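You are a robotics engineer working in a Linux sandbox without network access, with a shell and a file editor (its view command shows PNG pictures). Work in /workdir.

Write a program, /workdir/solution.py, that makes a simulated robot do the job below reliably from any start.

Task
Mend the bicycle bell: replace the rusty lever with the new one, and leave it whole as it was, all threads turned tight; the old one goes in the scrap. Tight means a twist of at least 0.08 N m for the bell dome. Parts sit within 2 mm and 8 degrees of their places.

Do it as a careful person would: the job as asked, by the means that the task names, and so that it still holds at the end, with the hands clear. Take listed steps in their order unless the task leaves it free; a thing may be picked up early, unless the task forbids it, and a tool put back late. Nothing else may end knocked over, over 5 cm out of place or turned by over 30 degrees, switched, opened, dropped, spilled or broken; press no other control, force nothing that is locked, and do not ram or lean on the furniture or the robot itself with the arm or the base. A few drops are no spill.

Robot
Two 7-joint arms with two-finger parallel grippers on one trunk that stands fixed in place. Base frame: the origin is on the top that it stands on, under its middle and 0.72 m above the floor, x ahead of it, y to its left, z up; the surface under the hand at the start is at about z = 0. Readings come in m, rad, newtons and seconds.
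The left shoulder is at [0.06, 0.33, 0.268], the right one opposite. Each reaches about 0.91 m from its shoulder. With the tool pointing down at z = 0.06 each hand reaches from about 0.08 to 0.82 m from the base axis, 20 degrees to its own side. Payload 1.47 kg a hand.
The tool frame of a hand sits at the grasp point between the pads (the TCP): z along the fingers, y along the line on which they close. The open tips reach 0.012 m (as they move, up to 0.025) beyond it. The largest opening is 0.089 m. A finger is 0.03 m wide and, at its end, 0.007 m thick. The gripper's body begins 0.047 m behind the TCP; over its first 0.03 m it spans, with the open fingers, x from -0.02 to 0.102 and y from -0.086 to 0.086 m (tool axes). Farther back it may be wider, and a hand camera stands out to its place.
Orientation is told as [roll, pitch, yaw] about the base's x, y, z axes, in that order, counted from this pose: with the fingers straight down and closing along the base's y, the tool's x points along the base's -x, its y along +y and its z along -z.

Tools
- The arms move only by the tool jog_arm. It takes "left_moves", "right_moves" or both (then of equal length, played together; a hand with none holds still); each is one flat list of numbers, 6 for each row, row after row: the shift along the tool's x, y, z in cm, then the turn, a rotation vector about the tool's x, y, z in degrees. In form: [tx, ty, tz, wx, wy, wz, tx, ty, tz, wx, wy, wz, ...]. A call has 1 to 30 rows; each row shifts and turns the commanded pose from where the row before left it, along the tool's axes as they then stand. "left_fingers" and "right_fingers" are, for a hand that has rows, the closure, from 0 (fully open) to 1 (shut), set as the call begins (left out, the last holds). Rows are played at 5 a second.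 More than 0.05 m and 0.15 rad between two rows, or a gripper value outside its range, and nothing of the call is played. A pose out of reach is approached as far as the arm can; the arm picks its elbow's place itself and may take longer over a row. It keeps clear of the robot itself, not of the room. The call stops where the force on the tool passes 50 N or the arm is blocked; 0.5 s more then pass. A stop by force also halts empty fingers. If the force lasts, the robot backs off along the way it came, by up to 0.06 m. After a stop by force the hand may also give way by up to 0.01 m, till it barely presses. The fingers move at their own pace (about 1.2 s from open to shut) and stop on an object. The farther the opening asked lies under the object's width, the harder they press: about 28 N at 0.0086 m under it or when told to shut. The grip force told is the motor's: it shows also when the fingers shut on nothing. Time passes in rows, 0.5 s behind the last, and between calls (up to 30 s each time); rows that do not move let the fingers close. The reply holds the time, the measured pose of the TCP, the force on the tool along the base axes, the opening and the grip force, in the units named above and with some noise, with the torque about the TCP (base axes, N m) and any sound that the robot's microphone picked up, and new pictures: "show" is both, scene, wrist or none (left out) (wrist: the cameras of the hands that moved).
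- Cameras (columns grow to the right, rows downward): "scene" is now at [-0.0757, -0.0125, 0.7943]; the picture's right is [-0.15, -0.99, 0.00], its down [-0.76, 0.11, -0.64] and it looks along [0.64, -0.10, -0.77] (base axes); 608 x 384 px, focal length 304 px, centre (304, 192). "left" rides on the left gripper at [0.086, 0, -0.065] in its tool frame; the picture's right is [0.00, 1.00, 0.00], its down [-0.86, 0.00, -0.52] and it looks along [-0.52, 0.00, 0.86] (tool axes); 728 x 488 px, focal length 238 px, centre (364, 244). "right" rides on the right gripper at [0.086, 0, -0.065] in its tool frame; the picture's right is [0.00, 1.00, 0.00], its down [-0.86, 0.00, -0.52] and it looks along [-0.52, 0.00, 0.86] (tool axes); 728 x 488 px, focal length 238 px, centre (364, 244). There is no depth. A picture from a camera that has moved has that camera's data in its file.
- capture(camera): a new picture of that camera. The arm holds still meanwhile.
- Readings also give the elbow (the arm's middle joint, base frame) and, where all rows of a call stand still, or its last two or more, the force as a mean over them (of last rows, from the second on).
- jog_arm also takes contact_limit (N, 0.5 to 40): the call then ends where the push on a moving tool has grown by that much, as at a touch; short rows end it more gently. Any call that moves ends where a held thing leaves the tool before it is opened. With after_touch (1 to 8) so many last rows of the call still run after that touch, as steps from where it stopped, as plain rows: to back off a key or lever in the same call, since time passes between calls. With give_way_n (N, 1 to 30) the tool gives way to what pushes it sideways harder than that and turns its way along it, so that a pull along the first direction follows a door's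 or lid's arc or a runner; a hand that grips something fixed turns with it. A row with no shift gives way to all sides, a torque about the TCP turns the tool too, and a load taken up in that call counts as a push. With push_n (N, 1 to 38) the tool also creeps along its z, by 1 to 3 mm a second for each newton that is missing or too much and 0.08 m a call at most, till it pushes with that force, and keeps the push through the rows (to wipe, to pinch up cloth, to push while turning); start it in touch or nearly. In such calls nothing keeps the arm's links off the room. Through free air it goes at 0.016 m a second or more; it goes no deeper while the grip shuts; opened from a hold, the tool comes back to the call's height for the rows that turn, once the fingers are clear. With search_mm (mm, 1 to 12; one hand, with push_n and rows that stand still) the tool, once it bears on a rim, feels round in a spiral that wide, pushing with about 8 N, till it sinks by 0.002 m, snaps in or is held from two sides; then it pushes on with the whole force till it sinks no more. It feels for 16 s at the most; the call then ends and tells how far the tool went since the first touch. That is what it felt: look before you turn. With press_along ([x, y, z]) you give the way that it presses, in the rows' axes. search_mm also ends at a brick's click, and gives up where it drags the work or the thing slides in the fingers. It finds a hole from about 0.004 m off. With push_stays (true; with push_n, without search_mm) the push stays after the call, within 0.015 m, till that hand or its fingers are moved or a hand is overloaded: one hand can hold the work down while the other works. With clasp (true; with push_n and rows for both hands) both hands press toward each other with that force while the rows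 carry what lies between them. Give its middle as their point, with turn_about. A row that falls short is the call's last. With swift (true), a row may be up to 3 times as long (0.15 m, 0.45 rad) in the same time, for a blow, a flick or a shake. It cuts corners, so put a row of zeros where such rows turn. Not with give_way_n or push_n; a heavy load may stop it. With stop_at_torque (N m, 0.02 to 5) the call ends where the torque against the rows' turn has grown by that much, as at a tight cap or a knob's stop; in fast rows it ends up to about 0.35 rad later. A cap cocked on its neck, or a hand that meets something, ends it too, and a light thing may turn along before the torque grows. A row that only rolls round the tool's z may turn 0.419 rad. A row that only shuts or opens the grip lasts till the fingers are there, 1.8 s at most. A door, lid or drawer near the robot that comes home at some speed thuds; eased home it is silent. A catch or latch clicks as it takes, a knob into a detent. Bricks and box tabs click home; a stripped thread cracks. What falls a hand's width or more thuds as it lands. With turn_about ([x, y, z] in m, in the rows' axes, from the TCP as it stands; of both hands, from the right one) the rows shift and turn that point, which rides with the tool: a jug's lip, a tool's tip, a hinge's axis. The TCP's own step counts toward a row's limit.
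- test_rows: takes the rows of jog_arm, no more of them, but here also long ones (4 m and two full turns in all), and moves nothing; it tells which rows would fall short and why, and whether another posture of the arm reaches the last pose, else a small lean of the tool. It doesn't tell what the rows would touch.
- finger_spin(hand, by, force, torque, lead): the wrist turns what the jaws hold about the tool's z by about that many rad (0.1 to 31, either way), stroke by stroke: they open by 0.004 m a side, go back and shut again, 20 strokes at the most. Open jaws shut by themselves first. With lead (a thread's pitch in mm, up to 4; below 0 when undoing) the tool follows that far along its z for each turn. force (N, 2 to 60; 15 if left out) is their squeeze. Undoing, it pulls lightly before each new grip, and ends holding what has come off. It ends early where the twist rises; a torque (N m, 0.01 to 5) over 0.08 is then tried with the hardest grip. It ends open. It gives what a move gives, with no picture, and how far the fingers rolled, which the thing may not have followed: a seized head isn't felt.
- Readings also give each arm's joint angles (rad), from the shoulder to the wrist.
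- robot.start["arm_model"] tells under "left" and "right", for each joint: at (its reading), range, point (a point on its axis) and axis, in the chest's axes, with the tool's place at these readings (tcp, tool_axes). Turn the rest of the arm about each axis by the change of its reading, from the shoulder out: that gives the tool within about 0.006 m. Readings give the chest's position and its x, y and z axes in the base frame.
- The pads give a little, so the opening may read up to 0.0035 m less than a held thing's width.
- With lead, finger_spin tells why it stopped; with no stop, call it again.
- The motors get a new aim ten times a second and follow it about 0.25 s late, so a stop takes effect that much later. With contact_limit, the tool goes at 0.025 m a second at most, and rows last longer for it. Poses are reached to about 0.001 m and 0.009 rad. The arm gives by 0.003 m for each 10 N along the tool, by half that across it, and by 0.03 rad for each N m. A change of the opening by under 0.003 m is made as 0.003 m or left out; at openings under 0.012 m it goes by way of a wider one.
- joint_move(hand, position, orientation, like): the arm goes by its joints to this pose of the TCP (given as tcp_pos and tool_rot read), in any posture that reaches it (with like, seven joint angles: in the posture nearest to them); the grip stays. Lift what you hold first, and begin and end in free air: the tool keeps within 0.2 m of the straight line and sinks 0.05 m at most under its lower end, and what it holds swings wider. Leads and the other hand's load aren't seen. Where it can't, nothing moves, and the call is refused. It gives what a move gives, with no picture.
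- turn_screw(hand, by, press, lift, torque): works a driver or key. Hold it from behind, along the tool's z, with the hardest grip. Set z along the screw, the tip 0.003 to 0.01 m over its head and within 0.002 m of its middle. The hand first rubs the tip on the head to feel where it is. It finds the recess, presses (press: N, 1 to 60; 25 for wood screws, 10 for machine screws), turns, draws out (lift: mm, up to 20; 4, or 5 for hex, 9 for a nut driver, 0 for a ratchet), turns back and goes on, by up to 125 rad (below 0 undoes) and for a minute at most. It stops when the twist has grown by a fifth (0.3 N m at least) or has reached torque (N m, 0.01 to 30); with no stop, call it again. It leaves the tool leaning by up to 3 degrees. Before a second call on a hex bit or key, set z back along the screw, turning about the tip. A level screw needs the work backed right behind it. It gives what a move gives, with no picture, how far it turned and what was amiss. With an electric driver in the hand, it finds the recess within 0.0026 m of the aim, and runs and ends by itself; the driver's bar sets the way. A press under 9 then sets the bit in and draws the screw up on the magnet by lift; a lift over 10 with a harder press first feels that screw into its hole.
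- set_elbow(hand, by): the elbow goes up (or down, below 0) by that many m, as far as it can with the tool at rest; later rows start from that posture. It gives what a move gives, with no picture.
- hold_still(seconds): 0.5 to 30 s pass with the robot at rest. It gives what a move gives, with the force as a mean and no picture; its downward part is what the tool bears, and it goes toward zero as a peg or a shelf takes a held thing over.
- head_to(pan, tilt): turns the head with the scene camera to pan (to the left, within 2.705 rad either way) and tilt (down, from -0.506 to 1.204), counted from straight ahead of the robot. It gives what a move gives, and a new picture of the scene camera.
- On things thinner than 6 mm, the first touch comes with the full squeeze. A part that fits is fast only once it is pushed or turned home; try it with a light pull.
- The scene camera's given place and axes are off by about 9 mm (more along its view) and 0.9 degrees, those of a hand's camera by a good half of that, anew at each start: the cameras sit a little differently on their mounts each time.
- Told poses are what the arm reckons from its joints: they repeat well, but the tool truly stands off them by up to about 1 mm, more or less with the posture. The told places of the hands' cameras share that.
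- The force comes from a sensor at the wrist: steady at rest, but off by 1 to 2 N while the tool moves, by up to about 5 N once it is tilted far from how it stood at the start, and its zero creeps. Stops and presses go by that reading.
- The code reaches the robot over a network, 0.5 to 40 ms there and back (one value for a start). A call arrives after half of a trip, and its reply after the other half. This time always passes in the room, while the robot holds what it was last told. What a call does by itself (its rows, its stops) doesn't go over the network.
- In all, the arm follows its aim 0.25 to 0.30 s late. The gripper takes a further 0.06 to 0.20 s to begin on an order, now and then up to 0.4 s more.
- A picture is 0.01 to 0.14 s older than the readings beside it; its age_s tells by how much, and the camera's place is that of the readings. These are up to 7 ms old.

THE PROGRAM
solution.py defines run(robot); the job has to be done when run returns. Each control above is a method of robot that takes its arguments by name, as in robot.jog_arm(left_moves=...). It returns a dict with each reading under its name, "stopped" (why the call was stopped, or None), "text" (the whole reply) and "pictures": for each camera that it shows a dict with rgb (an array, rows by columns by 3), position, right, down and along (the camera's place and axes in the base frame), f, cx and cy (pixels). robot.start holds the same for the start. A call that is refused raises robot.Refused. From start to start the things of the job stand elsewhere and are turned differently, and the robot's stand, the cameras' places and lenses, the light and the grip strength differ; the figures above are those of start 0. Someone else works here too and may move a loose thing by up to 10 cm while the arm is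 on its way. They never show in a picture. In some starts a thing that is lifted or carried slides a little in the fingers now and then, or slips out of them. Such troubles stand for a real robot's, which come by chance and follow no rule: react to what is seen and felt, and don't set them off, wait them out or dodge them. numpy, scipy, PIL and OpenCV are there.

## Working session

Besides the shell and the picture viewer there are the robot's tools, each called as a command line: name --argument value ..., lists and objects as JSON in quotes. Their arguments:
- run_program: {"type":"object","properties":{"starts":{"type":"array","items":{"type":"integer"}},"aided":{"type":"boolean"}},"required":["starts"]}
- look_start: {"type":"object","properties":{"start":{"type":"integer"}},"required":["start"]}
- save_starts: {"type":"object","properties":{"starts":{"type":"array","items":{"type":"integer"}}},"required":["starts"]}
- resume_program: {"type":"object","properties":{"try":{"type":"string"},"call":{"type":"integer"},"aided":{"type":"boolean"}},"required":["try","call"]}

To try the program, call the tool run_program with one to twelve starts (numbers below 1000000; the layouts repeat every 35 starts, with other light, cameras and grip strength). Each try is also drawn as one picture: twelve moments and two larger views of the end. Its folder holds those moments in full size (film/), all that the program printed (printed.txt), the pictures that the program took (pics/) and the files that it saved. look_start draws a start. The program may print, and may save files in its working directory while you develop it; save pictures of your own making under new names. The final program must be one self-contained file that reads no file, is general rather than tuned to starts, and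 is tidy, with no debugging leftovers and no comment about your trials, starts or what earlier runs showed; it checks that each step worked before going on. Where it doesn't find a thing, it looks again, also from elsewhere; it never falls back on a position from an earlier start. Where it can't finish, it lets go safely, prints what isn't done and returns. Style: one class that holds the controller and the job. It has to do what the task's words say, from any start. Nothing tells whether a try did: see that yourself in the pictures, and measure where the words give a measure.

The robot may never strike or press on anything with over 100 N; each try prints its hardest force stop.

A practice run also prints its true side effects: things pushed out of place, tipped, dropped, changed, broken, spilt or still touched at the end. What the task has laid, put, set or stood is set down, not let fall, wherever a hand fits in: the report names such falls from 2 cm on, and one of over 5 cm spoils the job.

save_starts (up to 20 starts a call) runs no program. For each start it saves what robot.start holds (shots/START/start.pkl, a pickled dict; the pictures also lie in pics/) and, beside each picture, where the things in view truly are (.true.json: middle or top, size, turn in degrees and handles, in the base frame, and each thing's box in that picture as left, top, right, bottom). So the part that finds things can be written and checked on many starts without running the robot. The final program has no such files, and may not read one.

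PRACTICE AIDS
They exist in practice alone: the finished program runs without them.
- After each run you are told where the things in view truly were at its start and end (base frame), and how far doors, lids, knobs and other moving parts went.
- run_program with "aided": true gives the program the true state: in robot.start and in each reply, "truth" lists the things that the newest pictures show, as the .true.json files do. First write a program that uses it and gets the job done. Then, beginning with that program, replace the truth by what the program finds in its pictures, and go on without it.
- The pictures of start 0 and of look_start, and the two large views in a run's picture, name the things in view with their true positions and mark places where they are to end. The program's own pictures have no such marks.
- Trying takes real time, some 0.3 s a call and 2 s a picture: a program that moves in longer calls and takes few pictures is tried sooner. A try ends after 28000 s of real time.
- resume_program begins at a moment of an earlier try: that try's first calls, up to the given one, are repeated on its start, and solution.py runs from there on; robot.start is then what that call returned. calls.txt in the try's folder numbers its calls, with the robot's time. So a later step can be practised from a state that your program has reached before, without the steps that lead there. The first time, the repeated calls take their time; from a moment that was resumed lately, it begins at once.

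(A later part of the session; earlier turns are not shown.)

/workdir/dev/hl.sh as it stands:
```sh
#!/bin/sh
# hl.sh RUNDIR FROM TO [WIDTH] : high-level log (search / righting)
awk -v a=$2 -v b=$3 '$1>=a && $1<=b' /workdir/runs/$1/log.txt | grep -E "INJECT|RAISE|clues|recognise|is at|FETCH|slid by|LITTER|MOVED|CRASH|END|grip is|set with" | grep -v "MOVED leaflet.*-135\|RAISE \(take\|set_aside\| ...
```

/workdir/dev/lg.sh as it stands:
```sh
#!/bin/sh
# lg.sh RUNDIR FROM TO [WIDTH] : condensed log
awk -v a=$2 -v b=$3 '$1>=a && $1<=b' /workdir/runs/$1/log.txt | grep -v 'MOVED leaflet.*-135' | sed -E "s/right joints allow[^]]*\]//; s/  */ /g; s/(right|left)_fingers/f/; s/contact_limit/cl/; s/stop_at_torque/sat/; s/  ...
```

```bash
cd /workdir; sh dev/lg.sh 066_start1046 185 250 210 | grep -v "^ *[0-9]* [0-9.]* *\. r set_e" | head -120
```

```text
 185 286.8 look v24
 187 289.1 . r 8 {f: 0.0} (688.0 -96.1 189.5 y-69.8 t0.3) F [0.2 -0.1 0.6] Tz -0.01 w88.4 
 188 291.2 . r 8 {f: 0.0} (688.0 -95.9 189.1 y-24.6 t0.5) F [-0.2 0.1 0.3] Tz -0.02 w88.4 
 189 291.2 look v25
 189 291.2 clues rusty lever 0.54(766.7 -75.7 4.1 y90.0 t90.0) 0.01(532.8 113.0 7.1 y-60.0 t16.8) TRUE [0.772, -0.065, 0.015] y-82.0 t90
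 189 291.2 INSPECT rusty lever
 191 294.8 . r 9 {f: 0.0} (773.3 -67.3 83.5 y-26.9 t22.3) F [-0.3 0. 0.8] Tz -0.02 w88.4 
 193 296.0 look v26
 195 298.7 . r 10 {f: 0.0} (773.0 -67.4 83.5 y-69.7 t15.6) F [0. -0.2 0.8] Tz -0.01 w88.4 
 196 301.2 . r 10 {f: 0.0} (773.9 -66.9 83.7 y-112.6 t22.1) F [-0.1 -0.2 0.4] Tz -0.01 w88.4 
 197 301.2 look v27
 199 303.9 . r 10 {f: 0.0} (773.7 -66.7 83.2 y-159.7 t15.7) F [-0.1 -0.2 0.3] Tz -0.01 w88.4 
 200 306.5 . r 10 {f: 0.0} (773.4 -67.4 83.3 y152.9 t22.4) F [-0.1 -0.2 0.3] Tz -0.01 w88.4 
 201 306.5 look v28
 203 309.2 . r 10 {f: 0.0} (774.4 -67.9 83.4 y110.0 t15.8) F [-0.2 -0.4 0.6] Tz -0.01 w88.4 
 204 311.8 . r 10 {f: 0.0} (773.0 -67.0 83.3 y67.5 t22.1) F [-0.2 -0.2 0.3] Tz -0.01 w88.4 
 206 312.9 look v29
 206 312.9 recognise [26, 27, 28, 29] 0.76 (766.5 -76.5 8.8 y-82.3 t87.7)
 206 312.9 is at (766.5 -76.5 8.8 y-82.3 t87.7) tilt 92 mid (769.7 -67.0 16.0 y0.0 t0.0) False TRUE [0.772, -0.065, 0.015] y-82.0 t90
 206 312.9 -> inspect True
 206 312.9 -> search True
 206 312.9 SCRAP rusty lever
 206 312.9 PICK rusty lever
 207 335.5 . r 1 {f: 0.41} (773.1 -66.9 83.2 y67.5 t22.1) F [0.1 0.1 0.2] Tz -0.02 w52.5 
 209 339.4 . r 16 {f: 0.41} (668.7 -109.5 152.6 y150.7 t7.4) F [-0.3 -0.2 -0.1] Tz -0.03 w52.5 
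 210 342.9 . r 15 {f: 0.41} (754.4 -82.6 76.7 y-130.2 t15.1) F [0.2 -0.2 0.2] Tz 0.0 w52.5 
 210 342.9 CONFIRM rusty lever
 211 342.9 look v30
 211 342.9 fit rusty lever v30 share 0.81 (766.9 -75.9 8.8 y-82.2 t87.7) moved [0.5 0.0 0.5 -0.0 0.1 -0.0] TRUE [0.772, -0.065, 0.015] y-82.0 t90
 211 342.9 fit rusty lever v30 share 0.81 (766.9 -75.9 8.8 y-82.2 t87.7) moved [0.5 0.0 0.5 -0.0 0.1 -0.0] TRUE [0.772, -0.065, 0.015] y-82.0 t90
 211 342.9 -> confirm True
 211 342.9 CLOSE_ON rusty lever
 212 344.2 . r 1 {f: 0.41} (757.1 -81.5 61.1 y-130.2 t14.7) F [0.4 0.1 0.2] Tz -0.01 w52.5 
 213 345.9 . r 6 {cl: 4} (761.6 -73.7 33.3 y-129.6 t15.4) F [0.6 -0.2 0.2] Tz 0.0 w52.5 
 214 345.9 MOVED rusty lever [0.772, -0.065, 0.015] -82.0 90 -> [0.778, -0.061, 0.015] -129.0 90
 214 345.9 MOVED scrap [0.81, -0.06, 0.012] 0.0 0 -> [0.81, -0.094, 0.012] -39.0 0
 214 351.5 . r 1 {f: 1.0} (761.5 -73.5 32.4 y-129.5 t15.4) F [-0.5 -0.5 1.5] Tz -0.02 w9.3 
 215 351.5 MOVED scrap [0.81, -0.094, 0.012] -39.0 0 -> [0.801, -0.102, 0.049] -38.0 4
 215 352.6 . r 3 (752.6 -82.6 73.8 y-129.6 t15.2) F [0.4 -0.6 -2.2] Tz 0.02 w9.3 TRUE [0.77, -0.07, 0.056] y-116.0 t94
 215 352.6 -> pick True
 215 352.6 REACH_TRAY
 217 352.6 MOVED scrap [0.802, -0.102, 0.05] -38.0 4 -> [0.853, -0.089, 0.088] -40.0 11
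 217 354.3 . r 5 (800.2 -67.3 98.7 y-127.1 t25.5) F [0.1 -0.2 -1.3] Tz 0.0 w9.3 TRUE [0.822, -0.056, 0.085] y-148.0 t81
 217 354.3 CONFIRM tray
 218 354.3 look v31
 218 354.3 fit tray v31 share 0.01 (814.3 -61.2 -0.8 y1.2 t0.0) moved [0.7 0.0 0.0 0.0 0.0 1.4] TRUE [0.853, -0.089, 0.088] y-40.0 t11
 218 354.3 fit tray v31 share 0.01 (821.7 -60.8 -0.8 y1.9 t0.0) moved [8.1 0.4 0.0 0.0 0.0 2.1] TRUE [0.853, -0.089, 0.088] y-40.0 t11
 218 354.3 -> confirm False
 218 354.3 RAISE scrap the tray is not where it was
 218 354.3 RECOVER rusty lever
 219 354.3 MOVED scrap [0.853, -0.089, 0.088] -40.0 11 -> [0.852, -0.089, 0.122] -40.0 10
 219 356.8 . r 7 {cl: 10} (799.8 -67.2 133.3 y-127.1 t25.5) F [-0.1 -0.1 -1.7] Tz -0.01 w9.3 TRUE [0.821, -0.056, 0.12] y-147.0 t82
 219 356.8 LAY_DOWN
 219 356.8 REACH_SPOT
 221 356.8 MOVED scrap [0.852, -0.089, 0.122] -40.0 10 -> [0.615, -0.044, 0.125] -92.0 32
 221 360.2 . r 13 (593.7 9.5 133.4 y179.4 t48.1) F [0. -0.7 -1.5] Tz 0.06 w9.3 TRUE [0.62, 0.001, 0.129] y176.0 t88
 223 361.4 MOVED scrap [0.615, -0.042, 0.124] -92.0 32 -> [0.411, -0.04, 0.055] -129.0 52
 223 364.5 . r 13 (426.1 18.4 58.6 y131.3 t68.8) F [-0.3 -0.2 -1.] Tz 0.04 w8.7 TRUE [0.44, -0.006, 0.064] y142.0 t94
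 224 364.5 look v32
 224 364.5 HAS_SLID
 224 364.5 fit rusty lever v32 share 0.19 (435.6 0.7 45.9 y11.8 t54.4) moved [0.4 0.2 -0.5 -1.1 0.3 1.1] TRUE [0.44, -0.006, 0.064] y142.0 t94
 224 364.5 fit rusty lever v32 share 0.16 (437.1 -0.6 45.1 y14.7 t51.8) moved [0.2 2.0 -1.1 -4.3 0.7 4.2] TRUE [0.44, -0.006, 0.064] y142.0 t94
 224 364.5 fit rusty lever v32 share 0.18 (435.8 0.8 45.3 y9.3 t57.4) moved [0.1 1.2 -1.2 -2.1 0.7 2.2] TRUE [0.44, -0.006, 0.064] y142.0 t94
 224 364.5 fit rusty lever v32 share 0.17 (437.2 -1.1 45.5 y17.3 t49.7) moved [0.5 0.4 -0.4 -2.6 0.3 2.5] TRUE [0.44, -0.006, 0.064] y142.0 t94
 224 364.5 fit rusty lever v32 share 0.15 (435.2 1.1 44.7 y3.8 t66.0) moved [-0.8 1.3 -1.7 1.7 0.5 -1.5] TRUE [0.44, -0.006, 0.064] y142.0 t94
 224 364.5 fit rusty lever v32 share 0.16 (438.4 -2.3 45.3 y20.7 t47.6) moved [0.5 0.3 -0.5 -0.2 0.3 0.3] TRUE [0.44, -0.006, 0.064] y142.0 t94
 224 364.5 fit rusty lever v32 share 0.15 (435.6 0.6 43.9 y0.2 t76.6) moved [-1.2 0.9 -2.1 6.1 0.4 -5.5] TRUE [0.44, -0.006, 0.064] y142.0 t94
 224 364.5 fit rusty lever v32 share 0.16 (439.8 -4.0 44.5 y24.6 t45.7) moved [0.1 0.6 -0.9 2.5 0.1 -2.2] TRUE [0.44, -0.006, 0.064] y142.0 t94
 224 364.5 -> has_slid False
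 224 364.5 LITTERED
 224 364.5 REACH_SPOT
 226 364.5 MOVED new lever [0.404, -0.084, 0.007] 21.0 0 -> [0.406, -0.097, 0.007] 27.0 0
 226 364.5 MOVED scrap [0.412, -0.04, 0.054] -129.0 52 -> [0.344, -0.194, 0.055] -142.0 53
 226 367.9 . r 8 (370.7 -140.4 58.4 y117.5 t69.5) F [0.1 -0.2 -1.4] Tz -0.01 w8.7 TRUE [0.379, -0.167, 0.064] y129.0 t94
 227 367.9 look v33
 227 367.9 HAS_SLID
 227 367.9 fit rusty lever v33 share 0.01 (376.2 -160.3 45.8 y-1.7 t55.3) moved [0.3 -0.2 -0.2 0.0 0.1 -0.0] TRUE [0.379, -0.167, 0.064] y129.0 t94
 227 367.9 fit rusty lever v33 share 0.07 (377.7 -163.8 44.5 y-1.2 t54.9) moved [0.1 -0.1 0.1 -0.7 0.0 0.6] TRUE [0.379, -0.167, 0.064] y129.0 t94
 227 367.9 fit rusty lever v33 share 0.03 (376.5 -161.4 45.1 y-4.9 t59.1) moved [0.1 -0.0 -0.0 -0.5 0.1 0.4] TRUE [0.379, -0.167, 0.064] y129.0 t94
 227 367.9 fit rusty lever v33 share 0.06 (377.5 -162.1 45.3 y2.4 t51.7) moved [0.4 0.2 -0.5 0.3 0.2 -0.2] TRUE [0.379, -0.167, 0.064] y129.0 t94
 227 367.9 fit rusty lever v33 share 0.02 (376.7 -161.8 44.7 y-8.1 t64.1) moved [0.2 -0.2 0.2 -0.6 0.0 0.6] TRUE [0.379, -0.167, 0.064] y129.0 t94
 227 367.9 fit rusty lever v33 share 0.06 (378.4 -163.9 45.3 y8.9 t47.5) moved [0.5 -0.2 -0.3 -0.7 0.2 0.7] TRUE [0.379, -0.167, 0.064] y129.0 t94
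 227 367.9 fit rusty lever v33 share 0.03 (377.1 -162.6 44.2 y-11.0 t70.2) moved [0.2 -0.0 0.1 -0.5 0.0 0.5] TRUE [0.379, -0.167, 0.064] y129.0 t94
 227 367.9 fit rusty lever v33 share 0.06 (379.5 -165.8 44.9 y15.1 t45.0) moved [0.4 0.2 -0.5 0.3 0.2 -0.1] TRUE [0.379, -0.167, 0.064] y129.0 t94
 227 367.9 -> has_slid False
 227 367.9 LITTERED
 227 367.9 REACH_SPOT
 229 367.9 MOVED scrap [0.344, -0.194, 0.054] -142.0 53 -> [0.418, 0.037, 0.054] -123.0 52
 229 371.6 . r 11 (426.2 96.7 57.9 y136.9 t68.7) F [-0.1 -0.3 -1.] Tz 0.02 w8.7 TRUE [0.443, 0.074, 0.063] y148.0 t94
 230 371.6 look v34
 230 371.6 HAS_SLID
 230 371.6 fit rusty lever v34 share 0.05 (437.3 79.3 45.1 y16.8 t55.6) moved [-0.1 -0.2 0.2 -0.2 -0.1 0.1] TRUE [0.443, 0.074, 0.063] y148.0 t94
 230 371.6 fit rusty lever v34 share 0.03 (440.1 76.9 43.6 y16.8 t55.6) moved [-0.0 -0.1 0.2 -0.2 -0.0 0.2] TRUE [0.443, 0.074, 0.063] y148.0 t94
 230 371.6 fit rusty lever v34 share 0.05 (438.0 78.8 44.3 y13.2 t60.1) moved [-0.2 0.1 -0.0 0.2 -0.1 -0.2] TRUE [0.443, 0.074, 0.063] y148.0 t94
 230 371.6 fit rusty lever v34 share 0.03 (439.3 77.5 44.5 y21.4 t51.5) moved [0.0 -0.3 0.3 -0.7 -0.0 0.6] TRUE [0.443, 0.074, 0.063] y148.0 t94
 230 371.6 fit rusty lever v34 share 0.05 (438.2 78.7 43.9 y10.1 t65.1) moved [-0.1 0.1 0.0 0.1 -0.0 -0.1] TRUE [0.443, 0.074, 0.063] y148.0 t94
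 230 371.6 fit rusty lever v34 share 0.04 (440.1 76.9 44.4 y25.9 t48.5) moved [-0.2 0.3 -0.0 0.3 -0.1 -0.3] TRUE [0.443, 0.074, 0.063] y148.0 t94
 230 371.6 fit rusty lever v34 share 0.03 (439.1 78.0 43.4 y7.6 t71.1) moved [0.0 -0.0 0.0 -0.0 -0.0 0.0] TRUE [0.443, 0.074, 0.063] y148.0 t94
 230 371.6 fit rusty lever v34 share 0.00 (442.2 74.9 44.1 y33.6 t45.0) moved [-0.1 0.1 0.1 -0.3 -0.0 0.2] TRUE [0.443, 0.074, 0.063] y148.0 t94
 230 371.6 -> has_slid False
 230 371.6 LITTERED
 230 371.6 REACH_SPOT
 232 371.6 MOVED scrap [0.418, 0.037, 0.053] -123.0 52 -> [0.338, -0.025, 0.054] -121.0 52
 232 374.6 . r 6 (344.2 34.5 57.8 y139.5 t69.0) F [0. -0.4 -1.2] Tz 0.03 w8.7 TRUE [0.362, 0.012, 0.063] y150.0 t93
 233 374.6 look v35
 233 374.6 HAS_SLID
 233 374.6 fit rusty lever v35 share 0.02 (356.2 17.7 45.1 y19.3 t55.2) moved [0.2 -0.2 -0.0 -0.2 0.1 0.2] TRUE [0.362, 0.012, 0.063] y150.0 t93
 233 374.6 fit rusty lever v35 share 0.04 (359.0 15.0 43.6 y19.1 t55.3) moved [0.1 -0.3 0.3 -0.2 -0.1 0.1] TRUE [0.362, 0.012, 0.063] y150.0 t93
 233 374.6 fit rusty lever v35 share 0.02 (357.0 17.2 44.3 y15.7 t59.6) moved [0.1 0.1 -0.2 0.1 0.1 -0.0] TRUE [0.362, 0.012, 0.063] y150.0 t93
 233 374.6 fit rusty lever v35 share 0.00 (358.1 16.2 44.5 y23.4 t51.5) moved [0.2 -0.1 -0.1 -0.2 0.1 0.2] TRUE [0.362, 0.012, 0.063] y150.0 t93
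 233 374.6 fit rusty lever v35 share 0.02 (357.3 16.7 44.0 y12.6 t64.4) moved [0.3 -0.2 0.1 -0.2 0.0 0.2] TRUE [0.362, 0.012, 0.063] y150.0 t93
 233 374.6 fit rusty lever v35 share 0.01 (359.4 15.0 44.4 y28.7 t47.9) moved [0.2 -0.2 -0.1 -0.1 0.1 0.1] TRUE [0.362, 0.012, 0.063] y150.0 t93
 233 374.6 fit rusty lever v35 share 0.02 (357.8 16.0 43.4 y9.8 t70.6) moved [0.0 -0.1 0.2 -0.2 -0.0 0.2] TRUE [0.362, 0.012, 0.063] y150.0 t93
 233 374.6 fit rusty lever v35 share 0.00 (361.3 13.8 44.0 y35.0 t45.0) moved [0.2 0.2 -0.4 0.8 0.1 -0.7] TRUE [0.362, 0.012, 0.063] y150.0 t93
 233 374.6 -> has_slid False
 233 374.6 LITTERED
 233 374.6 REACH_SPOT
 235 374.6 MOVED scrap [0.338, -0.025, 0.054] -121.0 52 -> [0.276, -0.122, 0.054] -124.0 53
 235 377.8 . r 6 (285.4 -63.1 57.8 y136.6 t69.2) F [0. 0. -1.2] Tz -0.01 w8.7 TRUE [0.302, -0.086, 0.063] y147.0 t93
 236 377.8 MOVED scrap [0.276, -0.122, 0.054] -124.0 53 -> [0.275, -0.122, 0.047] -127.0 50
```

```bash
cd /workdir; ls runs/066_start1041 | grep -v "^[vm][0-9]"; for r in 1041 1043 1045; do echo == $r; grep -n "force\b.*N\|passed\|50 N\|STOP\|stopped" runs/066_start$r/log.txt | grep -v "changed by as much\|torque" | cut -c1-260 | head -5; done
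```

```text
calls.txt
cov.pkl
film
film.png
log.txt
pics
printed.txt
solution.py
== 1041
523: 323  474.4        . r jog_a 3  (487.6 -71.8 37.2 y-173.0 t16.1) F [ 0.5  0.4 -0.6] Tz -0.09 w34.0 el 14 stops so far: 1, the hardest at 51 N stopped in row 3 (right hand): F passed its limit at 51 N (the readings are from after the stop); the commanded po
527: 325  475.6         . r jog_a 14  (484.6 -72.2 41.4 y-173.1 t18.0) F [0.4 0.2 0.1] Tz 0.01 w33.5 el 13 stops so far: 2, the hardest at 54 N stopped in row 3 (right hand): F passed its limit at 54 N (the readings are from after the stop); the commanded pose
645: 408  692.5        . r jog_a 18 {'push_n': 3.1} (453.5 -21.6 34.4 y149.9 t45.1) F [ 1.2 -0.1  1.6] Tz -0.06 w0.0 el 46 stops so far: 3, the hardest at 54 N stopped in row 7 (right hand): F passed its limit at 50 N (the readings are from after the stop); th
== 1043
416: 257  410.7         . r jog_a 1 {'right_fingers': 1.0} (587.3 -22.3 34.6 y69.1 t0.5) F [-0.6 -0.4  1.2] Tz -0.01 w9.2 el 29 stops so far: 1, the hardest at 50 N stopped in row 1 (right hand): F passed its limit at 50 N (the readings are from after the stop
417: 258  411.9        . r jog_a 3  (587.7 -22.4 80.4 y69.2 t0.3) F [ 0.3 -0.2  0. ] Tz -0.01 w0.0 el 27 stops so far: 1, the hardest at 50 N stopped in row 3 (right hand): the held thing left the tool; the commanded pose is now the measured one TRUE [0.581, -
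423: 259  413.0     . r jog_a 1 {'right_fingers': 0.88} (587.7 -22.5 80.3 y69.2 t0.3) F [ 0.  -0.2  0. ] Tz 0.01 w10.8 el 27 stops so far: 1, the hardest at 50 N 
424: 260  415.9     . r jog_a 12 {'contact_limit': 10} (587.7 -22.8 140.7 y69.2 t0.3) F [-0.1 -0.1 -0.2] Tz 0.0 w10.8 el 24 stops so far: 1, the hardest at 50 N 
426: 261  418.1      . r jog_a 8  (587.7 -23.2 358.5 y69.2 t0.4) F [-0.2  0.1 -0.2] Tz -0.01 w10.8 el 12 stops so far: 1, the hardest at 50 N 
== 1045
452: 302  448.1        . r jog_a 3  (308.6 -219.1 32.9 y-129.9 t1.4) F [-3.  -0.1  1.5] Tz 0.01 w0.0 el 2 stops so far: 1, the hardest at 51 N stopped in row 3 (right hand): F passed its limit at 51 N (the readings are from after the stop); the commanded pose 
534: 356  560.4        . r jog_a 3  (314.2 -222.6 29.8 y-130.4 t0.7) F [-2.1 -0.8 14.9] Tz -0.01 w0.0 el 12 stops so far: 2, the hardest at 51 N stopped in row 1 (right hand): F passed its limit at 50 N (the readings are from after the stop); the commanded pos
616: 409  672.5        . r jog_a 3  (312.9 -222.4 63.3 y-130.7 t0.1) F [ 0.5  0.2 -0.3] Tz 0.0 w0.0 el 12 stops so far: 2, the hardest at 51 N stopped in row 3 (right hand): the held thing left the tool; the commanded pose is now the measured one TRUE [0.302, 
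664: 438  733.9        . r jog_a 3  (313.4 -216.7 29.7 y-130.2 t2.8) F [ 2.2 -1.1  5.7] Tz 0.0 w0.0 el 7 stops so far: 3, the hardest at 56 N stopped in row 3 (right hand): F passed its limit at 56 N (the readings are from after the stop); the commanded pose i
```

```bash
cd /workdir; sh dev/lg.sh 066_start1041 314 326 190 | grep -v set_e; echo; sh dev/lg.sh 066_start1043 250 258 190; echo; sh dev/lg.sh 066_start1045 294 303 190; grep -m1 "place stand" runs/066_start104[135]/log.txt
```

```text
 314 446.8 look v50
 314 446.8 recognise [47, 48, 49, 50] 0.76 (472.3 -97.7 10.7 y118.8 t90.0)
 314 446.8 is at (472.3 -97.7 10.7 y118.8 t90.0) tilt 90 mid (469.7 -87.2 17.7 y0.0 t0.0) False TRUE [0.474, -0.086, 0.017] y-61.0 t90
 314 446.8 -> inspect True
 314 446.8 -> search True
 314 446.8 FETCH new lever
 314 446.8 PICK new lever
 315 463.0 . r 1 {f: 0.24} (470.2 -83.9 145.9 y76.0 t0.3) F [0. -0.3 -0.2] Tz 0.01 w66.7 
 317 466.0 . r 12 {f: 0.24} (488.1 -82.8 145.2 y142.0 t8.7) F [-0.2 -0.4 -0.2] Tz -0.01 w66.7 
 318 468.8 . r 11 {f: 0.24} (500.1 -82.5 75.6 y-170.0 t15.1) F [0. -0.3 -0.2] Tz 0.0 w66.7 
 318 468.8 CONFIRM new lever
 319 468.8 look v51
 319 468.8 fit new lever v51 share 0.78 (471.9 -97.2 10.7 y115.1 t90.0) moved [0.6 0.0 -0.2 -0.0 -3.8 -0.0] TRUE [0.474, -0.086, 0.017] y-61.0 t90
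 319 468.8 fit new lever v51 share 0.80 (471.9 -97.2 10.7 y114.9 t90.0) moved [0.6 0.0 -0.1 -0.0 -3.9 -0.0] TRUE [0.474, -0.086, 0.017] y-61.0 t90
 319 468.8 -> confirm True
 319 468.8 CLOSE_ON new lever
 320 469.8 . r 1 {f: 0.24} (497.6 -84.8 60.7 y-174.0 t15.0) F [-0.2 -0.3 -0.2] Tz 0.0 w66.7 
 321 471.7 . r 7 {cl: 4} (488.8 -84.5 32.1 y-173.9 t15.0) F [-0.1 -0.5 -0.2] Tz 0.0 w66.7 
 322 471.7 MOVED new lever [0.474, -0.086, 0.017] -61.0 90 -> [0.469, -0.064, 0.017] -47.0 90
 322 473.3 . r 1 {f: 1.0} (488.3 -71.9 35.1 y-173.0 t14.5) F [2.5 17.4 -0.4] Tz 0.06 w34.0 
 323 474.4 . r 3 (487.6 -71.8 37.2 y-173.0 t16.1) F [0.5 0.4 -0.6] Tz -0.09 w34.0 stops so far: 1, the hardest at 51 N STOP 3 : F passed its limit at 51 N (the readings are from after the st
 323 474.4 -> pick True
 323 474.4 LAY_DOWN
 323 474.4 REACH_SPOT
 325 475.6 . r 14 (484.6 -72.2 41.4 y-173.1 t18.0) F [0.4 0.2 0.1] Tz 0.01 w33.5 stops so far: 2, the hardest at 54 N STOP 3 : F passed its limit at 54 N (the readings are from after the sto
 325 475.6 RAISE reach_spot the hand did not get to where it was sent
 325 475.6 RAISE lay_down the hand did not get to where it was sent
 325 475.6 RAISE fetch the hand did not get to where it was sent
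 325 475.6 RAISE take the hand did not get to where it was sent
 325 475.6 RAISE install the hand did not get to where it was sent
 325 475.6 RECOVER new lever
 326 476.6 . r 7 {cl: 10} (484.6 -72.2 41.5 y-173.1 t18.3) F [0.6 0.1 0.1] Tz -0.06 w33.5 stops so far: 2, the hardest at 54 N STOP 3  TRUE [0.469, -0.064, 0.017] y-47.0 t90
 326 476.6 LET_GO

 250 376.2 look v38
 250 376.2 recognise [35, 36, 37, 38] 0.92 (574.9 -24.2 6.8 y-63.1 t0.0)
 250 376.2 is at (574.9 -24.2 6.8 y-63.1 t0.0) tilt 0 mid (581.8 -29.5 13.8 y0.0 t0.0) False TRUE [0.584, -0.029, 0.013] y47.0 t0
 250 376.2 -> inspect True
 250 376.2 -> search True
 250 376.2 INSTALL new lever
 250 376.2 TAKE new lever
 250 376.2 PICK new lever
 250 376.2 -> pick False
 250 376.2 FETCH new lever
 250 376.2 PICK new lever
 251 404.1 . r 1 {f: 0.5} (583.7 -35.5 147.8 y74.4 t0.2) F [-0.2 -0.2 0.] Tz 0.0 w44.0 
 253 405.7 . r 5 {f: 0.5} (587.9 -24.8 76.9 y70.1 t0.1) F [0.2 0.1 -0.4] Tz -0.01 w44.0 
 253 405.7 CONFIRM new lever
 254 405.7 look v39
 254 405.7 fit new lever v39 share 1.00 (575.4 -22.7 6.8 y-63.8 t0.0) moved [-1.2 1.2 0.0 0.0 0.0 -0.7] TRUE [0.584, -0.029, 0.013] y47.0 t0
 254 405.7 fit new lever v39 share 0.91 (575.4 -22.9 6.8 y-63.6 t0.0) moved [-1.0 1.1 0.0 0.0 0.0 -0.5] TRUE [0.584, -0.029, 0.013] y47.0 t0
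 254 405.7 -> confirm True
 254 405.7 CLOSE_ON new lever
 255 406.8 . r 1 {f: 0.5} (586.7 -22.7 62.9 y69.6 t0.2) F [-0.1 -0.2 0.4] Tz -0.01 w44.0 
 256 408.7 . r 7 {cl: 4} (587.0 -22.4 32.7 y69.2 t0.4) F [0.1 -0.2 0.1] Tz 0.0 w44.0 
 257 408.7 MOVED new lever [0.584, -0.029, 0.013] 47.0 0 -> [0.592, -0.036, 0.012] 23.0 11
 257 410.7 . r 1 {f: 1.0} (587.3 -22.3 34.6 y69.1 t0.5) F [-0.6 -0.4 1.2] Tz -0.01 w9.2 stops so far: 1, the hardest at 50 N STOP 1 : F passed its limit at 50 N (the readings are from after 
 258 411.9 . r 3 (587.7 -22.4 80.4 y69.2 t0.3) F [0.3 -0.2 0.] Tz -0.01 w0.0 stops so far: 1, the hardest at 50 N STOP 3 : the held thing left the tool; the commanded pose is now the measure
 258 411.9 RAISE pick the new lever slipped out of the fingers
 258 411.9 RAISE fetch the new lever slipped out of the fingers
 258 411.9 RAISE take the new lever slipped out of the fingers
 258 411.9 RAISE install the new lever slipped out of the fingers
 258 411.9 RECOVER new lever

 294 436.1 . r 1 {f: 0.26} (303.3 -221.3 84.7 y69.4 t0.3) F [0.4 0.4 0.] Tz 0.0 w66.0 
 296 439.4 . r 13 {f: 0.26} (305.0 -221.3 85.5 y149.6 t0.1) F [0.4 0.4 -0.2] Tz 0.0 w66.0 
 297 442.6 . r 13 {f: 0.26} (307.0 -223.6 67.0 y-130.2 t0.3) F [0.5 0.4 -0.2] Tz 0.0 w66.0 
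 297 442.6 CONFIRM new lever
 298 442.6 look v49
 298 442.6 fit new lever v49 share 0.91 (313.0 -222.3 -1.0 y170.5 t0.0) moved [0.3 -0.0 0.0 0.0 0.0 0.0] TRUE [0.304, -0.227, 0.007] y-79.0 t0
 298 442.6 fit new lever v49 share 0.92 (313.0 -222.3 -1.0 y170.5 t0.0) moved [0.4 -0.0 0.0 0.0 0.0 -0.0] TRUE [0.304, -0.227, 0.007] y-79.0 t0
 298 442.6 -> confirm True
 298 442.6 CLOSE_ON new lever
 299 443.7 . r 1 {f: 0.26} (307.4 -221.8 51.9 y-130.2 t0.2) F [0.4 0.5 0.] Tz 0.01 w66.0 
 300 445.5 . r 6 {cl: 4} (306.0 -223.0 22.4 y-129.7 t0.3) F [0.5 0.4 0.1] Tz 0.0 w66.0 
 301 445.5 MOVED new lever [0.304, -0.227, 0.007] -79.0 0 -> [0.313, -0.229, 0.007] -69.0 0
 301 447.1 . r 1 {f: 1.0} (310.0 -217.6 26.5 y-129.8 t1.2) F [-1.4 16.1 6.3] Tz -0.33 w33.1 
 302 448.1 . r 3 (308.6 -219.1 32.9 y-129.9 t1.4) F [-3. -0.1 1.5] Tz 0.01 w0.0 stops so far: 1, the hardest at 51 N STOP 3 : F passed its limit at 51 N (the readings are from after the stop
 302 448.1 RAISE pick the new lever slipped out of the fingers
 302 448.1 RAISE fetch the new lever slipped out of the fingers
 302 448.1 RAISE take the new lever slipped out of the fingers
 302 448.1 RAISE install the new lever slipped out of the fingers
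 302 448.1 RECOVER new lever
 303 449.9 . r 1 {f: 0.88} (311.5 -218.4 34.7 y-129.9 t1.8) F [0.4 0.3 -0.2] Tz 0.01 w10.8 stops so far: 1, the hardest at 51 N 
runs/066_start1041/log.txt:  40   66.7   place stand (450.1 -70.2 -0.1 y-0.1 t0.0) TRUE [0.45, -0.07, 0.084] y0.0 t0
runs/066_start1043/log.txt:  40   67.9   place stand (550.6 -70.1 1.0 y-0.4 t0.0) TRUE [0.55, -0.07, 0.084] y0.0 t0
runs/066_start1045/log.txt:  44   67.6   place stand (279.5 -300.4 -1.0 y-90.2 t0.0) TRUE [0.28, -0.3, 0.084] y-90.0 t0
```

```bash
cd /workdir; grep -n -B6 -A8 "REFUSED" runs/066_start1035/log.txt | sed -E "s/  */ /g" | cut -c1-220 | head -50; sh dev/hl.sh 066_start1035 100 700 170 | head -60
```

```text
827- 521 796.5 -> pick True
828- 521 796.5 LAY_DOWN
829- 521 796.5 REACH_SPOT
830- 522 796.5 ~ right hand would fall short: row 8, 9, 10, 11, 12, 13, 14, 15, 16, 17, 18, 19, 20 (row 8: joint 3, 5 at its end (1 is at the shoulder); short by 0.003 m and 0.14 rad; another posture of the arm reache
831- 524 800.4 . r jog_a 13 (327.3 -156.3 64.0 y-155.7 t15.3) F [-0.3 0. 1.1] Tz -0.01 w20.0 el 98 hardest press of base, trunk or arm so far: 55 N stops so far: 1 TRUE [0.325, -0.157, 0.041] y150.0 t60
832- 525 801.5 . r jog_a 12 (325.0 -156.2 63.6 y-151.2 t12.9) F [ 0.5 -0.7 1. ] Tz 0.03 w20.0 el 103 hardest press of base, trunk or arm so far: 55 N stops so far: 1 TRUE [0.322, -0.158, 0.041] y156.0 t58
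833: 526 801.5 REFUSED jog_arm row 1 steps farther than a row can; nothing moved
834- 526 801.5 BUG reach_spot Traceback (most recent call last):
837- ~~~~~~~~~~~~^^
840-Refused: row 1 steps farther than a row can; nothing moved
841-
100 MOVED bell dome [0.356,-0.298,0.125] -89 0 -> [0.353,-0.323,0.028] -35 99
101 MOVED bell dome [0.353,-0.323,0.028] -35 99 -> [0.37,-0.298,0.013] -39 180
102 RAISE reach_spot the dome slipped out of the fingers
123 clues dome 0.80(365 -302 -0 y0 t0) TRUE [0.37,-0.298,0.013] y-39 t180
138 recognise [13,14,15,16] 0.82 (370 -297 26 y29 t0)
138 is at (370 -297 26 y30 t0) tilt 180 mid (370 -297 13 y0 t0) False TRUE [0.37,-0.298,0.013] y-39 t180
138 FETCH dome
157 MOVED bell dome [0.38,-0.345,0.032] -157 66 -> [0.382,-0.39,0.013] 132 178
176 recognise [19,20,21,22] 0.81 (382 -390 25 y2 t0)
176 is at (382 -390 25 y-91 t0) tilt 180 mid (382 -390 12 y0 t0) False TRUE [0.382,-0.39,0.013] y132 t178
176 FETCH dome
193 MOVED bell dome [0.38,-0.343,0.031] 24 66 -> [0.384,-0.387,0.015] -18 174
212 recognise [25,26,27,28] 0.80 (378 -389 26 y4 t0)
212 is at (378 -389 26 y54 t0) tilt 179 mid (378 -389 13 y0 t0) False TRUE [0.384,-0.387,0.015] y-18 t174
212 FETCH dome
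219 MOVED bell dome [0.384,-0.387,0.015] -18 174 -> [0.377,-0.389,0.013] -2 180
228 MOVED bell dome [0.38,-0.345,0.032] 180 69 -> [0.374,-0.388,0.016] 135 171
229 MOVED bell dome [0.374,-0.388,0.016] 135 171 -> [0.376,-0.39,0.013] 133 180
247 recognise [31,32,33,34] 0.80 (375 -390 26 y1 t0)
247 is at (375 -390 26 y-74 t0) tilt 179 mid (375 -389 13 y0 t0) False TRUE [0.376,-0.39,0.013] y133 t180
247 FETCH dome
271 MOVED bell dome [0.375,-0.246,0.032] -159 61 -> [0.368,-0.219,0.013] -134 0
290 recognise [37,38,39,40] 0.95 (368 -219 -0 y17 t0)
290 is at (368 -219 -0 y-98 t0) tilt 0 mid (368 -219 12 y0 t0) False TRUE [0.368,-0.219,0.013] y-134 t0
320 slid by [-5 0 -5 0 17 0] TRUE [0.36,-0.398,0.037] y-113 t16
338 RAISE reach_spot the gear slipped out of the fingers
339 MOVED double gear [0.455,-0.19,0.006] -119 176 -> [0.455,-0.19,0.006] -118 180
358 clues gear 0.90(459 -188 2 y0 t43) 0.62(280 -327 2 y0 t43) 0.57(664 -78 2 y150 t43) TRUE [0.455,-0.19,0.006] y-118 t180
372 recognise [53,54,55,56] 0.96 (455 -190 -0 y15 t0)
372 is at (455 -190 11 y15 t0) tilt 180 mid (455 -190 5 y0 t0) False TRUE [0.455,-0.19,0.006] y-118 t180
372 FETCH gear
399 recognise [58,59,60,61] 0.90 (454 -190 -0 y11 t0)
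399 is at (454 -190 11 y15 t0) tilt 180 mid (454 -190 5 y0 t0) False TRUE [0.455,-0.19,0.006] y-118 t180
399 FETCH gear
423 recognise [63,64,65,66] 0.96 (454 -189 -0 y18 t0)
423 is at (454 -189 11 y15 t0) tilt 180 mid (454 -189 5 y0 t0) False TRUE [0.455,-0.19,0.006] y-118 t180
423 FETCH gear
457 recognise [69,70,71,72] 0.77 (191 -56 12 y4 t0)
457 is at (191 -56 12 y1 t0) tilt 179 mid (191 -56 6 y0 t0) False TRUE [0,-0.061,0.011] y-122 t108
457 FETCH gear
466 MOVED double gear [0,-0.061,0.011] -122 108 -> [0.19,-0.056,0.006] -136 180
478 MOVED double gear [0.38,-0,0.027] 57 69 -> [0.373,-0.184,0.01] 65 89
500 ~ right hand would fall short: row 5,6,7,8,9,10,11,12,13,14,15 (row 5: joint 6,7 at its end (1 is at the shoulder); short by 0.001 m and 0.052 rad; another posture of
501 ~ right hand would fall short: row 7,8,9,10,11,12,13,14,15,16,17 (row 7: joint 6,7 at its end (1 is at the shoulder); short by 0.001 m and 0.087 rad; another posture 
502 ~ right hand would fall short: row 7,8,9,10,11,12,13,14,15,16 (row 7: joint 6,7 at its end (1 is at the shoulder); short by 0.003 m and 0.087 rad; another posture of 
503 ~ right hand would fall short: row 7,8,9,10,11,12,13,14,15 (row 7: joint 6,7 at its end (1 is at the shoulder); short by 0.009 m and 0.105 rad; another posture of the
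503 recognise [75,76,77] 0.88 (378 -186 10 y-27 t90)
503 is at (378 -186 10 y62 t90) tilt 90 mid (372 -183 10 y0 t0) False TRUE [0.373,-0.184,0.01] y63 t90
503 FETCH gear
505 ~ right hand would fall short: row 8,9,10,11,12,13,14 (row 8: joint 6,7 at its end (1 is at the shoulder); short by 0.001 m and 0.07 rad; another posture of the arm r
506 ~ right hand would fall short: row 8,9,10,11,12,13,14 (row 8: joint 6,7 at its end (1 is at the shoulder); short by 0.001 m and 0.07 rad; another posture of the arm r
507 ~ right hand would fall short: row 9,17,20 (row 9: joint 6,7 at its end (1 is at the shoulder); short by 0.001 m and 0.087 rad; another posture of the arm reaches the
508 ~ right hand would fall short: row 9,17,20 (row 9: joint 6,7 at its end (1 is at the shoulder); short by 0.002 m and 0.087 rad; another posture of the arm reaches the
509 ~ right hand would fall short: row 7,8,9,10,11,12,13,14,15,16 (row 7: joint 6,7 at its end (1 is at the shoulder); short by 0.001 m and 0.087 rad; another posture of 
510 ~ right hand would fall short: row 7,8,9,10,11,12,13,14,15,16 (row 7: joint 6,7 at its end (1 is at the shoulder); short by 0.001 m and 0.087 rad; another posture of 
511 ~ right hand would fall short: row 7,8,9,10,11,12,13,14,15,16 (row 7: joint 6,7 at its end (1 is at the shoulder); short by 0.001 m and 0.087 rad; another posture of 
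512 ~ right hand would fall short: row 8,9,10,11,12,13,14 (row 8: joint 6,7 at its end (1 is at the shoulder); short by 0.001 m and 0.07 rad; another posture of the arm r
522 ~ right hand would fall short: row 8,9,10,11,12,13,14,15,16,17,18,19,20 (row 8: joint 3,5 at its end (1 is at the shoulder); short by 0.003 m and 0.14 rad; another po
528 ~ right hand would fall short: row 10,11,12,13,14 (row 10: joint 6,7 at its end (1 is at the shoulder); short by 0.003 m and 0.07 rad; another posture of the arm reac
529 ~ right hand would fall short: row 12 (row 12: joint 6,7 at its end (1 is at the shoulder); short by 0.001 m and 0.087 rad; another posture of the arm reaches the las
```

```bash
cd /workdir; sed -n 150,280p src/b_vision.py
```

```text
def cast(view, pixels, bodies):
    """The distance and the colour of the first solid that each pixel shows."""
    rays = rays_of(view, pixels)
    depth, colour = np.full(len(rays), np.inf), np.zeros(len(rays), int)
    for solids, place in bodies:
        origin, local = apply(inverse(place), view.camera[:3, 3]), rays @ place[:3, :3]
        for piece in solids:
            reach = entry(piece, origin, local)
            colour[reach < depth] = PALETTE.index(piece.colour)
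            depth = np.minimum(depth, reach)
    return depth, colour


def outline(view, solids, place, others):
    """The visible colour edges of a body: points in its frame, their normals, and the colours on both sides."""
    points, normals, inner = [], [], []
    for piece in solids:
        pixels = project(view, apply(place, piece.corners))
        ring = cv2.convexHull(pixels.astype(np.float32), returnPoints=False)[:, 0]
        ring = np.append(ring, ring[0])
        sides = np.diff(pixels[ring], axis=0)
        run = np.append(0, np.cumsum(np.linalg.norm(sides, axis=1)))
        stops = np.arange(1, run[-1], max(2, run[-1] / 200))
        side = sides[np.searchsorted(run, stops, "right") - 1]
        points.append(np.stack([np.interp(stops, run, axis) for axis in piece.corners[ring].T], 1))
        normals.append(side[:, ::-1] * [1, -1] / np.linalg.norm(side, axis=1, keepdims=True))
        inner.append(np.full(len(stops), PALETTE.index(piece.colour)))
    points, normals, inner = (np.concatenate(column) for column in (points, normals, inner))
    world = apply(place, points)
    pixels = project(view, world)
    bodies = [(solids, place), *others, *view.covers]
    outer = cast(view, pixels + 1.5 * normals, bodies)[1]
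    keep = inside(view, pixels) & (outer != inner) & (cast(view, pixels - 1.5 * normals, bodies)[1] == inner)
    keep &= cast(view, pixels, bodies)[0] > np.linalg.norm(world - view.camera[:3, 3], axis=1) - 1.5 * MM
    for side in (-3, 3):
        keep &= np.isinf(cast(view, pixels + side * normals, view.covers)[0])
    return points[keep], normals[keep], inner[keep], outer[keep]


def edge_strength(view, spots, normals, change):
    """How much the picture changes across each spot in the way that the change of colour expects."""
    def sample(offset):
        grid = np.ascontiguousarray(spots + offset, np.float32)
        return cv2.remap(view.rgb, grid, None, cv2.INTER_LINEAR, borderMode=cv2.BORDER_REPLICATE)

    across, along = 0.75 * normals[:, None], 0.6 * normals[:, None, ::-1] * [1, -1]
    step = sum(sample(side + across) - sample(side - across) for side in (along, -along)) / 2
    lighter = change.mean(1, keepdims=True)
    tint = change - lighter
    vivid = np.linalg.norm(tint, axis=1, keepdims=True)
    light = np.where(np.abs(lighter) > 70, step.mean(2) * np.sign(lighter), np.abs(step.mean(2)))
    return np.einsum("nkc,nc->nk", step, tint / np.maximum(vivid, 20)) + light * np.where(vivid > 60, 0.25, 0.8)


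def match(view, solids, place, others, reach):
    """Pairs a body's edges with those of the picture: points, normals, pixels and weights."""
    points, normals, inner, outer = outline(view, solids, place, others)
    if not len(points):
        return points, normals, normals, np.zeros(0)
    pixels = project(view, apply(place, points))
    offsets = np.arange(-reach, reach + 0.1, 0.5)
    spots = pixels[:, None] + offsets[:, None] * normals[:, None]
    strength = edge_strength(view, spots, normals, RGB[outer] - RGB[inner])
    found = (strength * np.exp(-0.5 * (offsets / reach) ** 2)).argmax(1)
    best = np.clip(found, 1, len(offsets) - 2)
    before, peak, after = (strength[np.arange(len(best)), best + k] for k in (-1, 0, 1))
    fraction = np.clip((after - before) / np.maximum(2 * (2 * peak - before - after), 1e-3), -1, 1)
    weight = np.clip((peak - 4) / 25, 0, 1) * (found == best)
    return points, normals, pixels + (offsets[best] + 0.5 * fraction)[:, None] * normals, weight


def fit(views, solids, place, spread, others=(), reaches=(5, 3, 2, 2), axes=None, mount=None, guesses=None):
    """Moves a body till its edges lie on those of the pictures.

    spread tells how far it may shift (mm) and turn (degrees) in the given axes, else in its own. With a
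    mount, that of the camera is fitted too. guesses tell where each picture by itself shows the body.
    Returns the pose, the share of the outline that was found, and the mount.
    """
    spread = np.array([*spread, 4, 4, 4, 0.6, 0.6, 0.6]) * np.tile(np.repeat([MM, DEG], 3), 2)
    free = np.diag(spread)[(spread > 0) & (np.arange(12) < (6 if mount is None else 12))]
    numbers, share = np.zeros(len(free)), 0.0
    axes = place if axes is None else axes
    local = inverse(axes) @ place

    def poses(values):
        change = values @ free
        return axes @ nudge(change[:6]) @ local, None if mount is None else mount @ nudge(change[6:])

    def misses(values, matches):
        body, seat = poses(values)
        cameras = [view.camera if mount is None else view.carrier @ seat for view in views]
        return np.concatenate([((project(view, apply(body, points), camera) - pixels) * normals).sum(1)
                               for view, camera, (points, normals, pixels, _) in zip(views, cameras, matches)])

    for reach in reaches:
        bodies, guesses = guesses or [poses(numbers)[0]] * len(views), None
        matches = [match(view, solids, body, others, reach) for view, body in zip(views, bodies)]
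        trust = np.concatenate([pairs[3] for pairs in matches])
        if len(trust) < 10:
            return place, 0.0, mount
        for _ in range(4):
            miss = misses(numbers, matches)
            slopes = np.stack([(misses(numbers + 0.01 * unit, matches) - miss) / 0.01 for unit in np.eye(len(free))], 1)
            weighted = slopes.T * trust / (1 + (miss / (0.3 * reach)) ** 2)
            numbers = numbers - np.linalg.solve(weighted @ slopes + np.eye(len(free)), weighted @ miss + numbers)
        share = np.mean((trust > 0.15) & (np.abs(misses(numbers, matches)) < 1.0))
        if mount is not None:
            for view in views:
                view.camera = view.carrier @ poses(numbers)[1]
    return poses(numbers)[0], share, poses(numbers)[1]


def recognise(views, solids, rests, levels, others, near, guesses=()):
    """How a body lies near a point, from pictures of several sides: how well that fits, and its pose.

    rests are the directions in it that may point up, levels the heights on which it may lie. That it
    leans or hangs on something is believed only if it fits clearly better.
    """
    guesses, results = list(guesses), [(0.0, None)]
    for up, level in product(rests, levels):
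        poses = stances(solids, up, level)
        found = [pair for view in views for pair in sightings(view, solids, poses, others, near, 0.04)]
        guesses += [place for score, place in sorted(found, key=lambda pair: -pair[0])[:2] if score > 0.25]
    for place in guesses:
        for spread, doubt in (((5, 5, 0, 0, 0, 10), 0.0), ((5, 5, 3, 10, 10, 10), 0.1)):
            place, share, _ = fit(views, solids, place, spread, others, (8, 5, 3, 2, 2), middle_of(solids, place))
            if bottom_of(solids, place) > min(levels) - 2.5 * MM:
                results.append((share - doubt, place))
    return max(results, key=lambda result: result[0])
```

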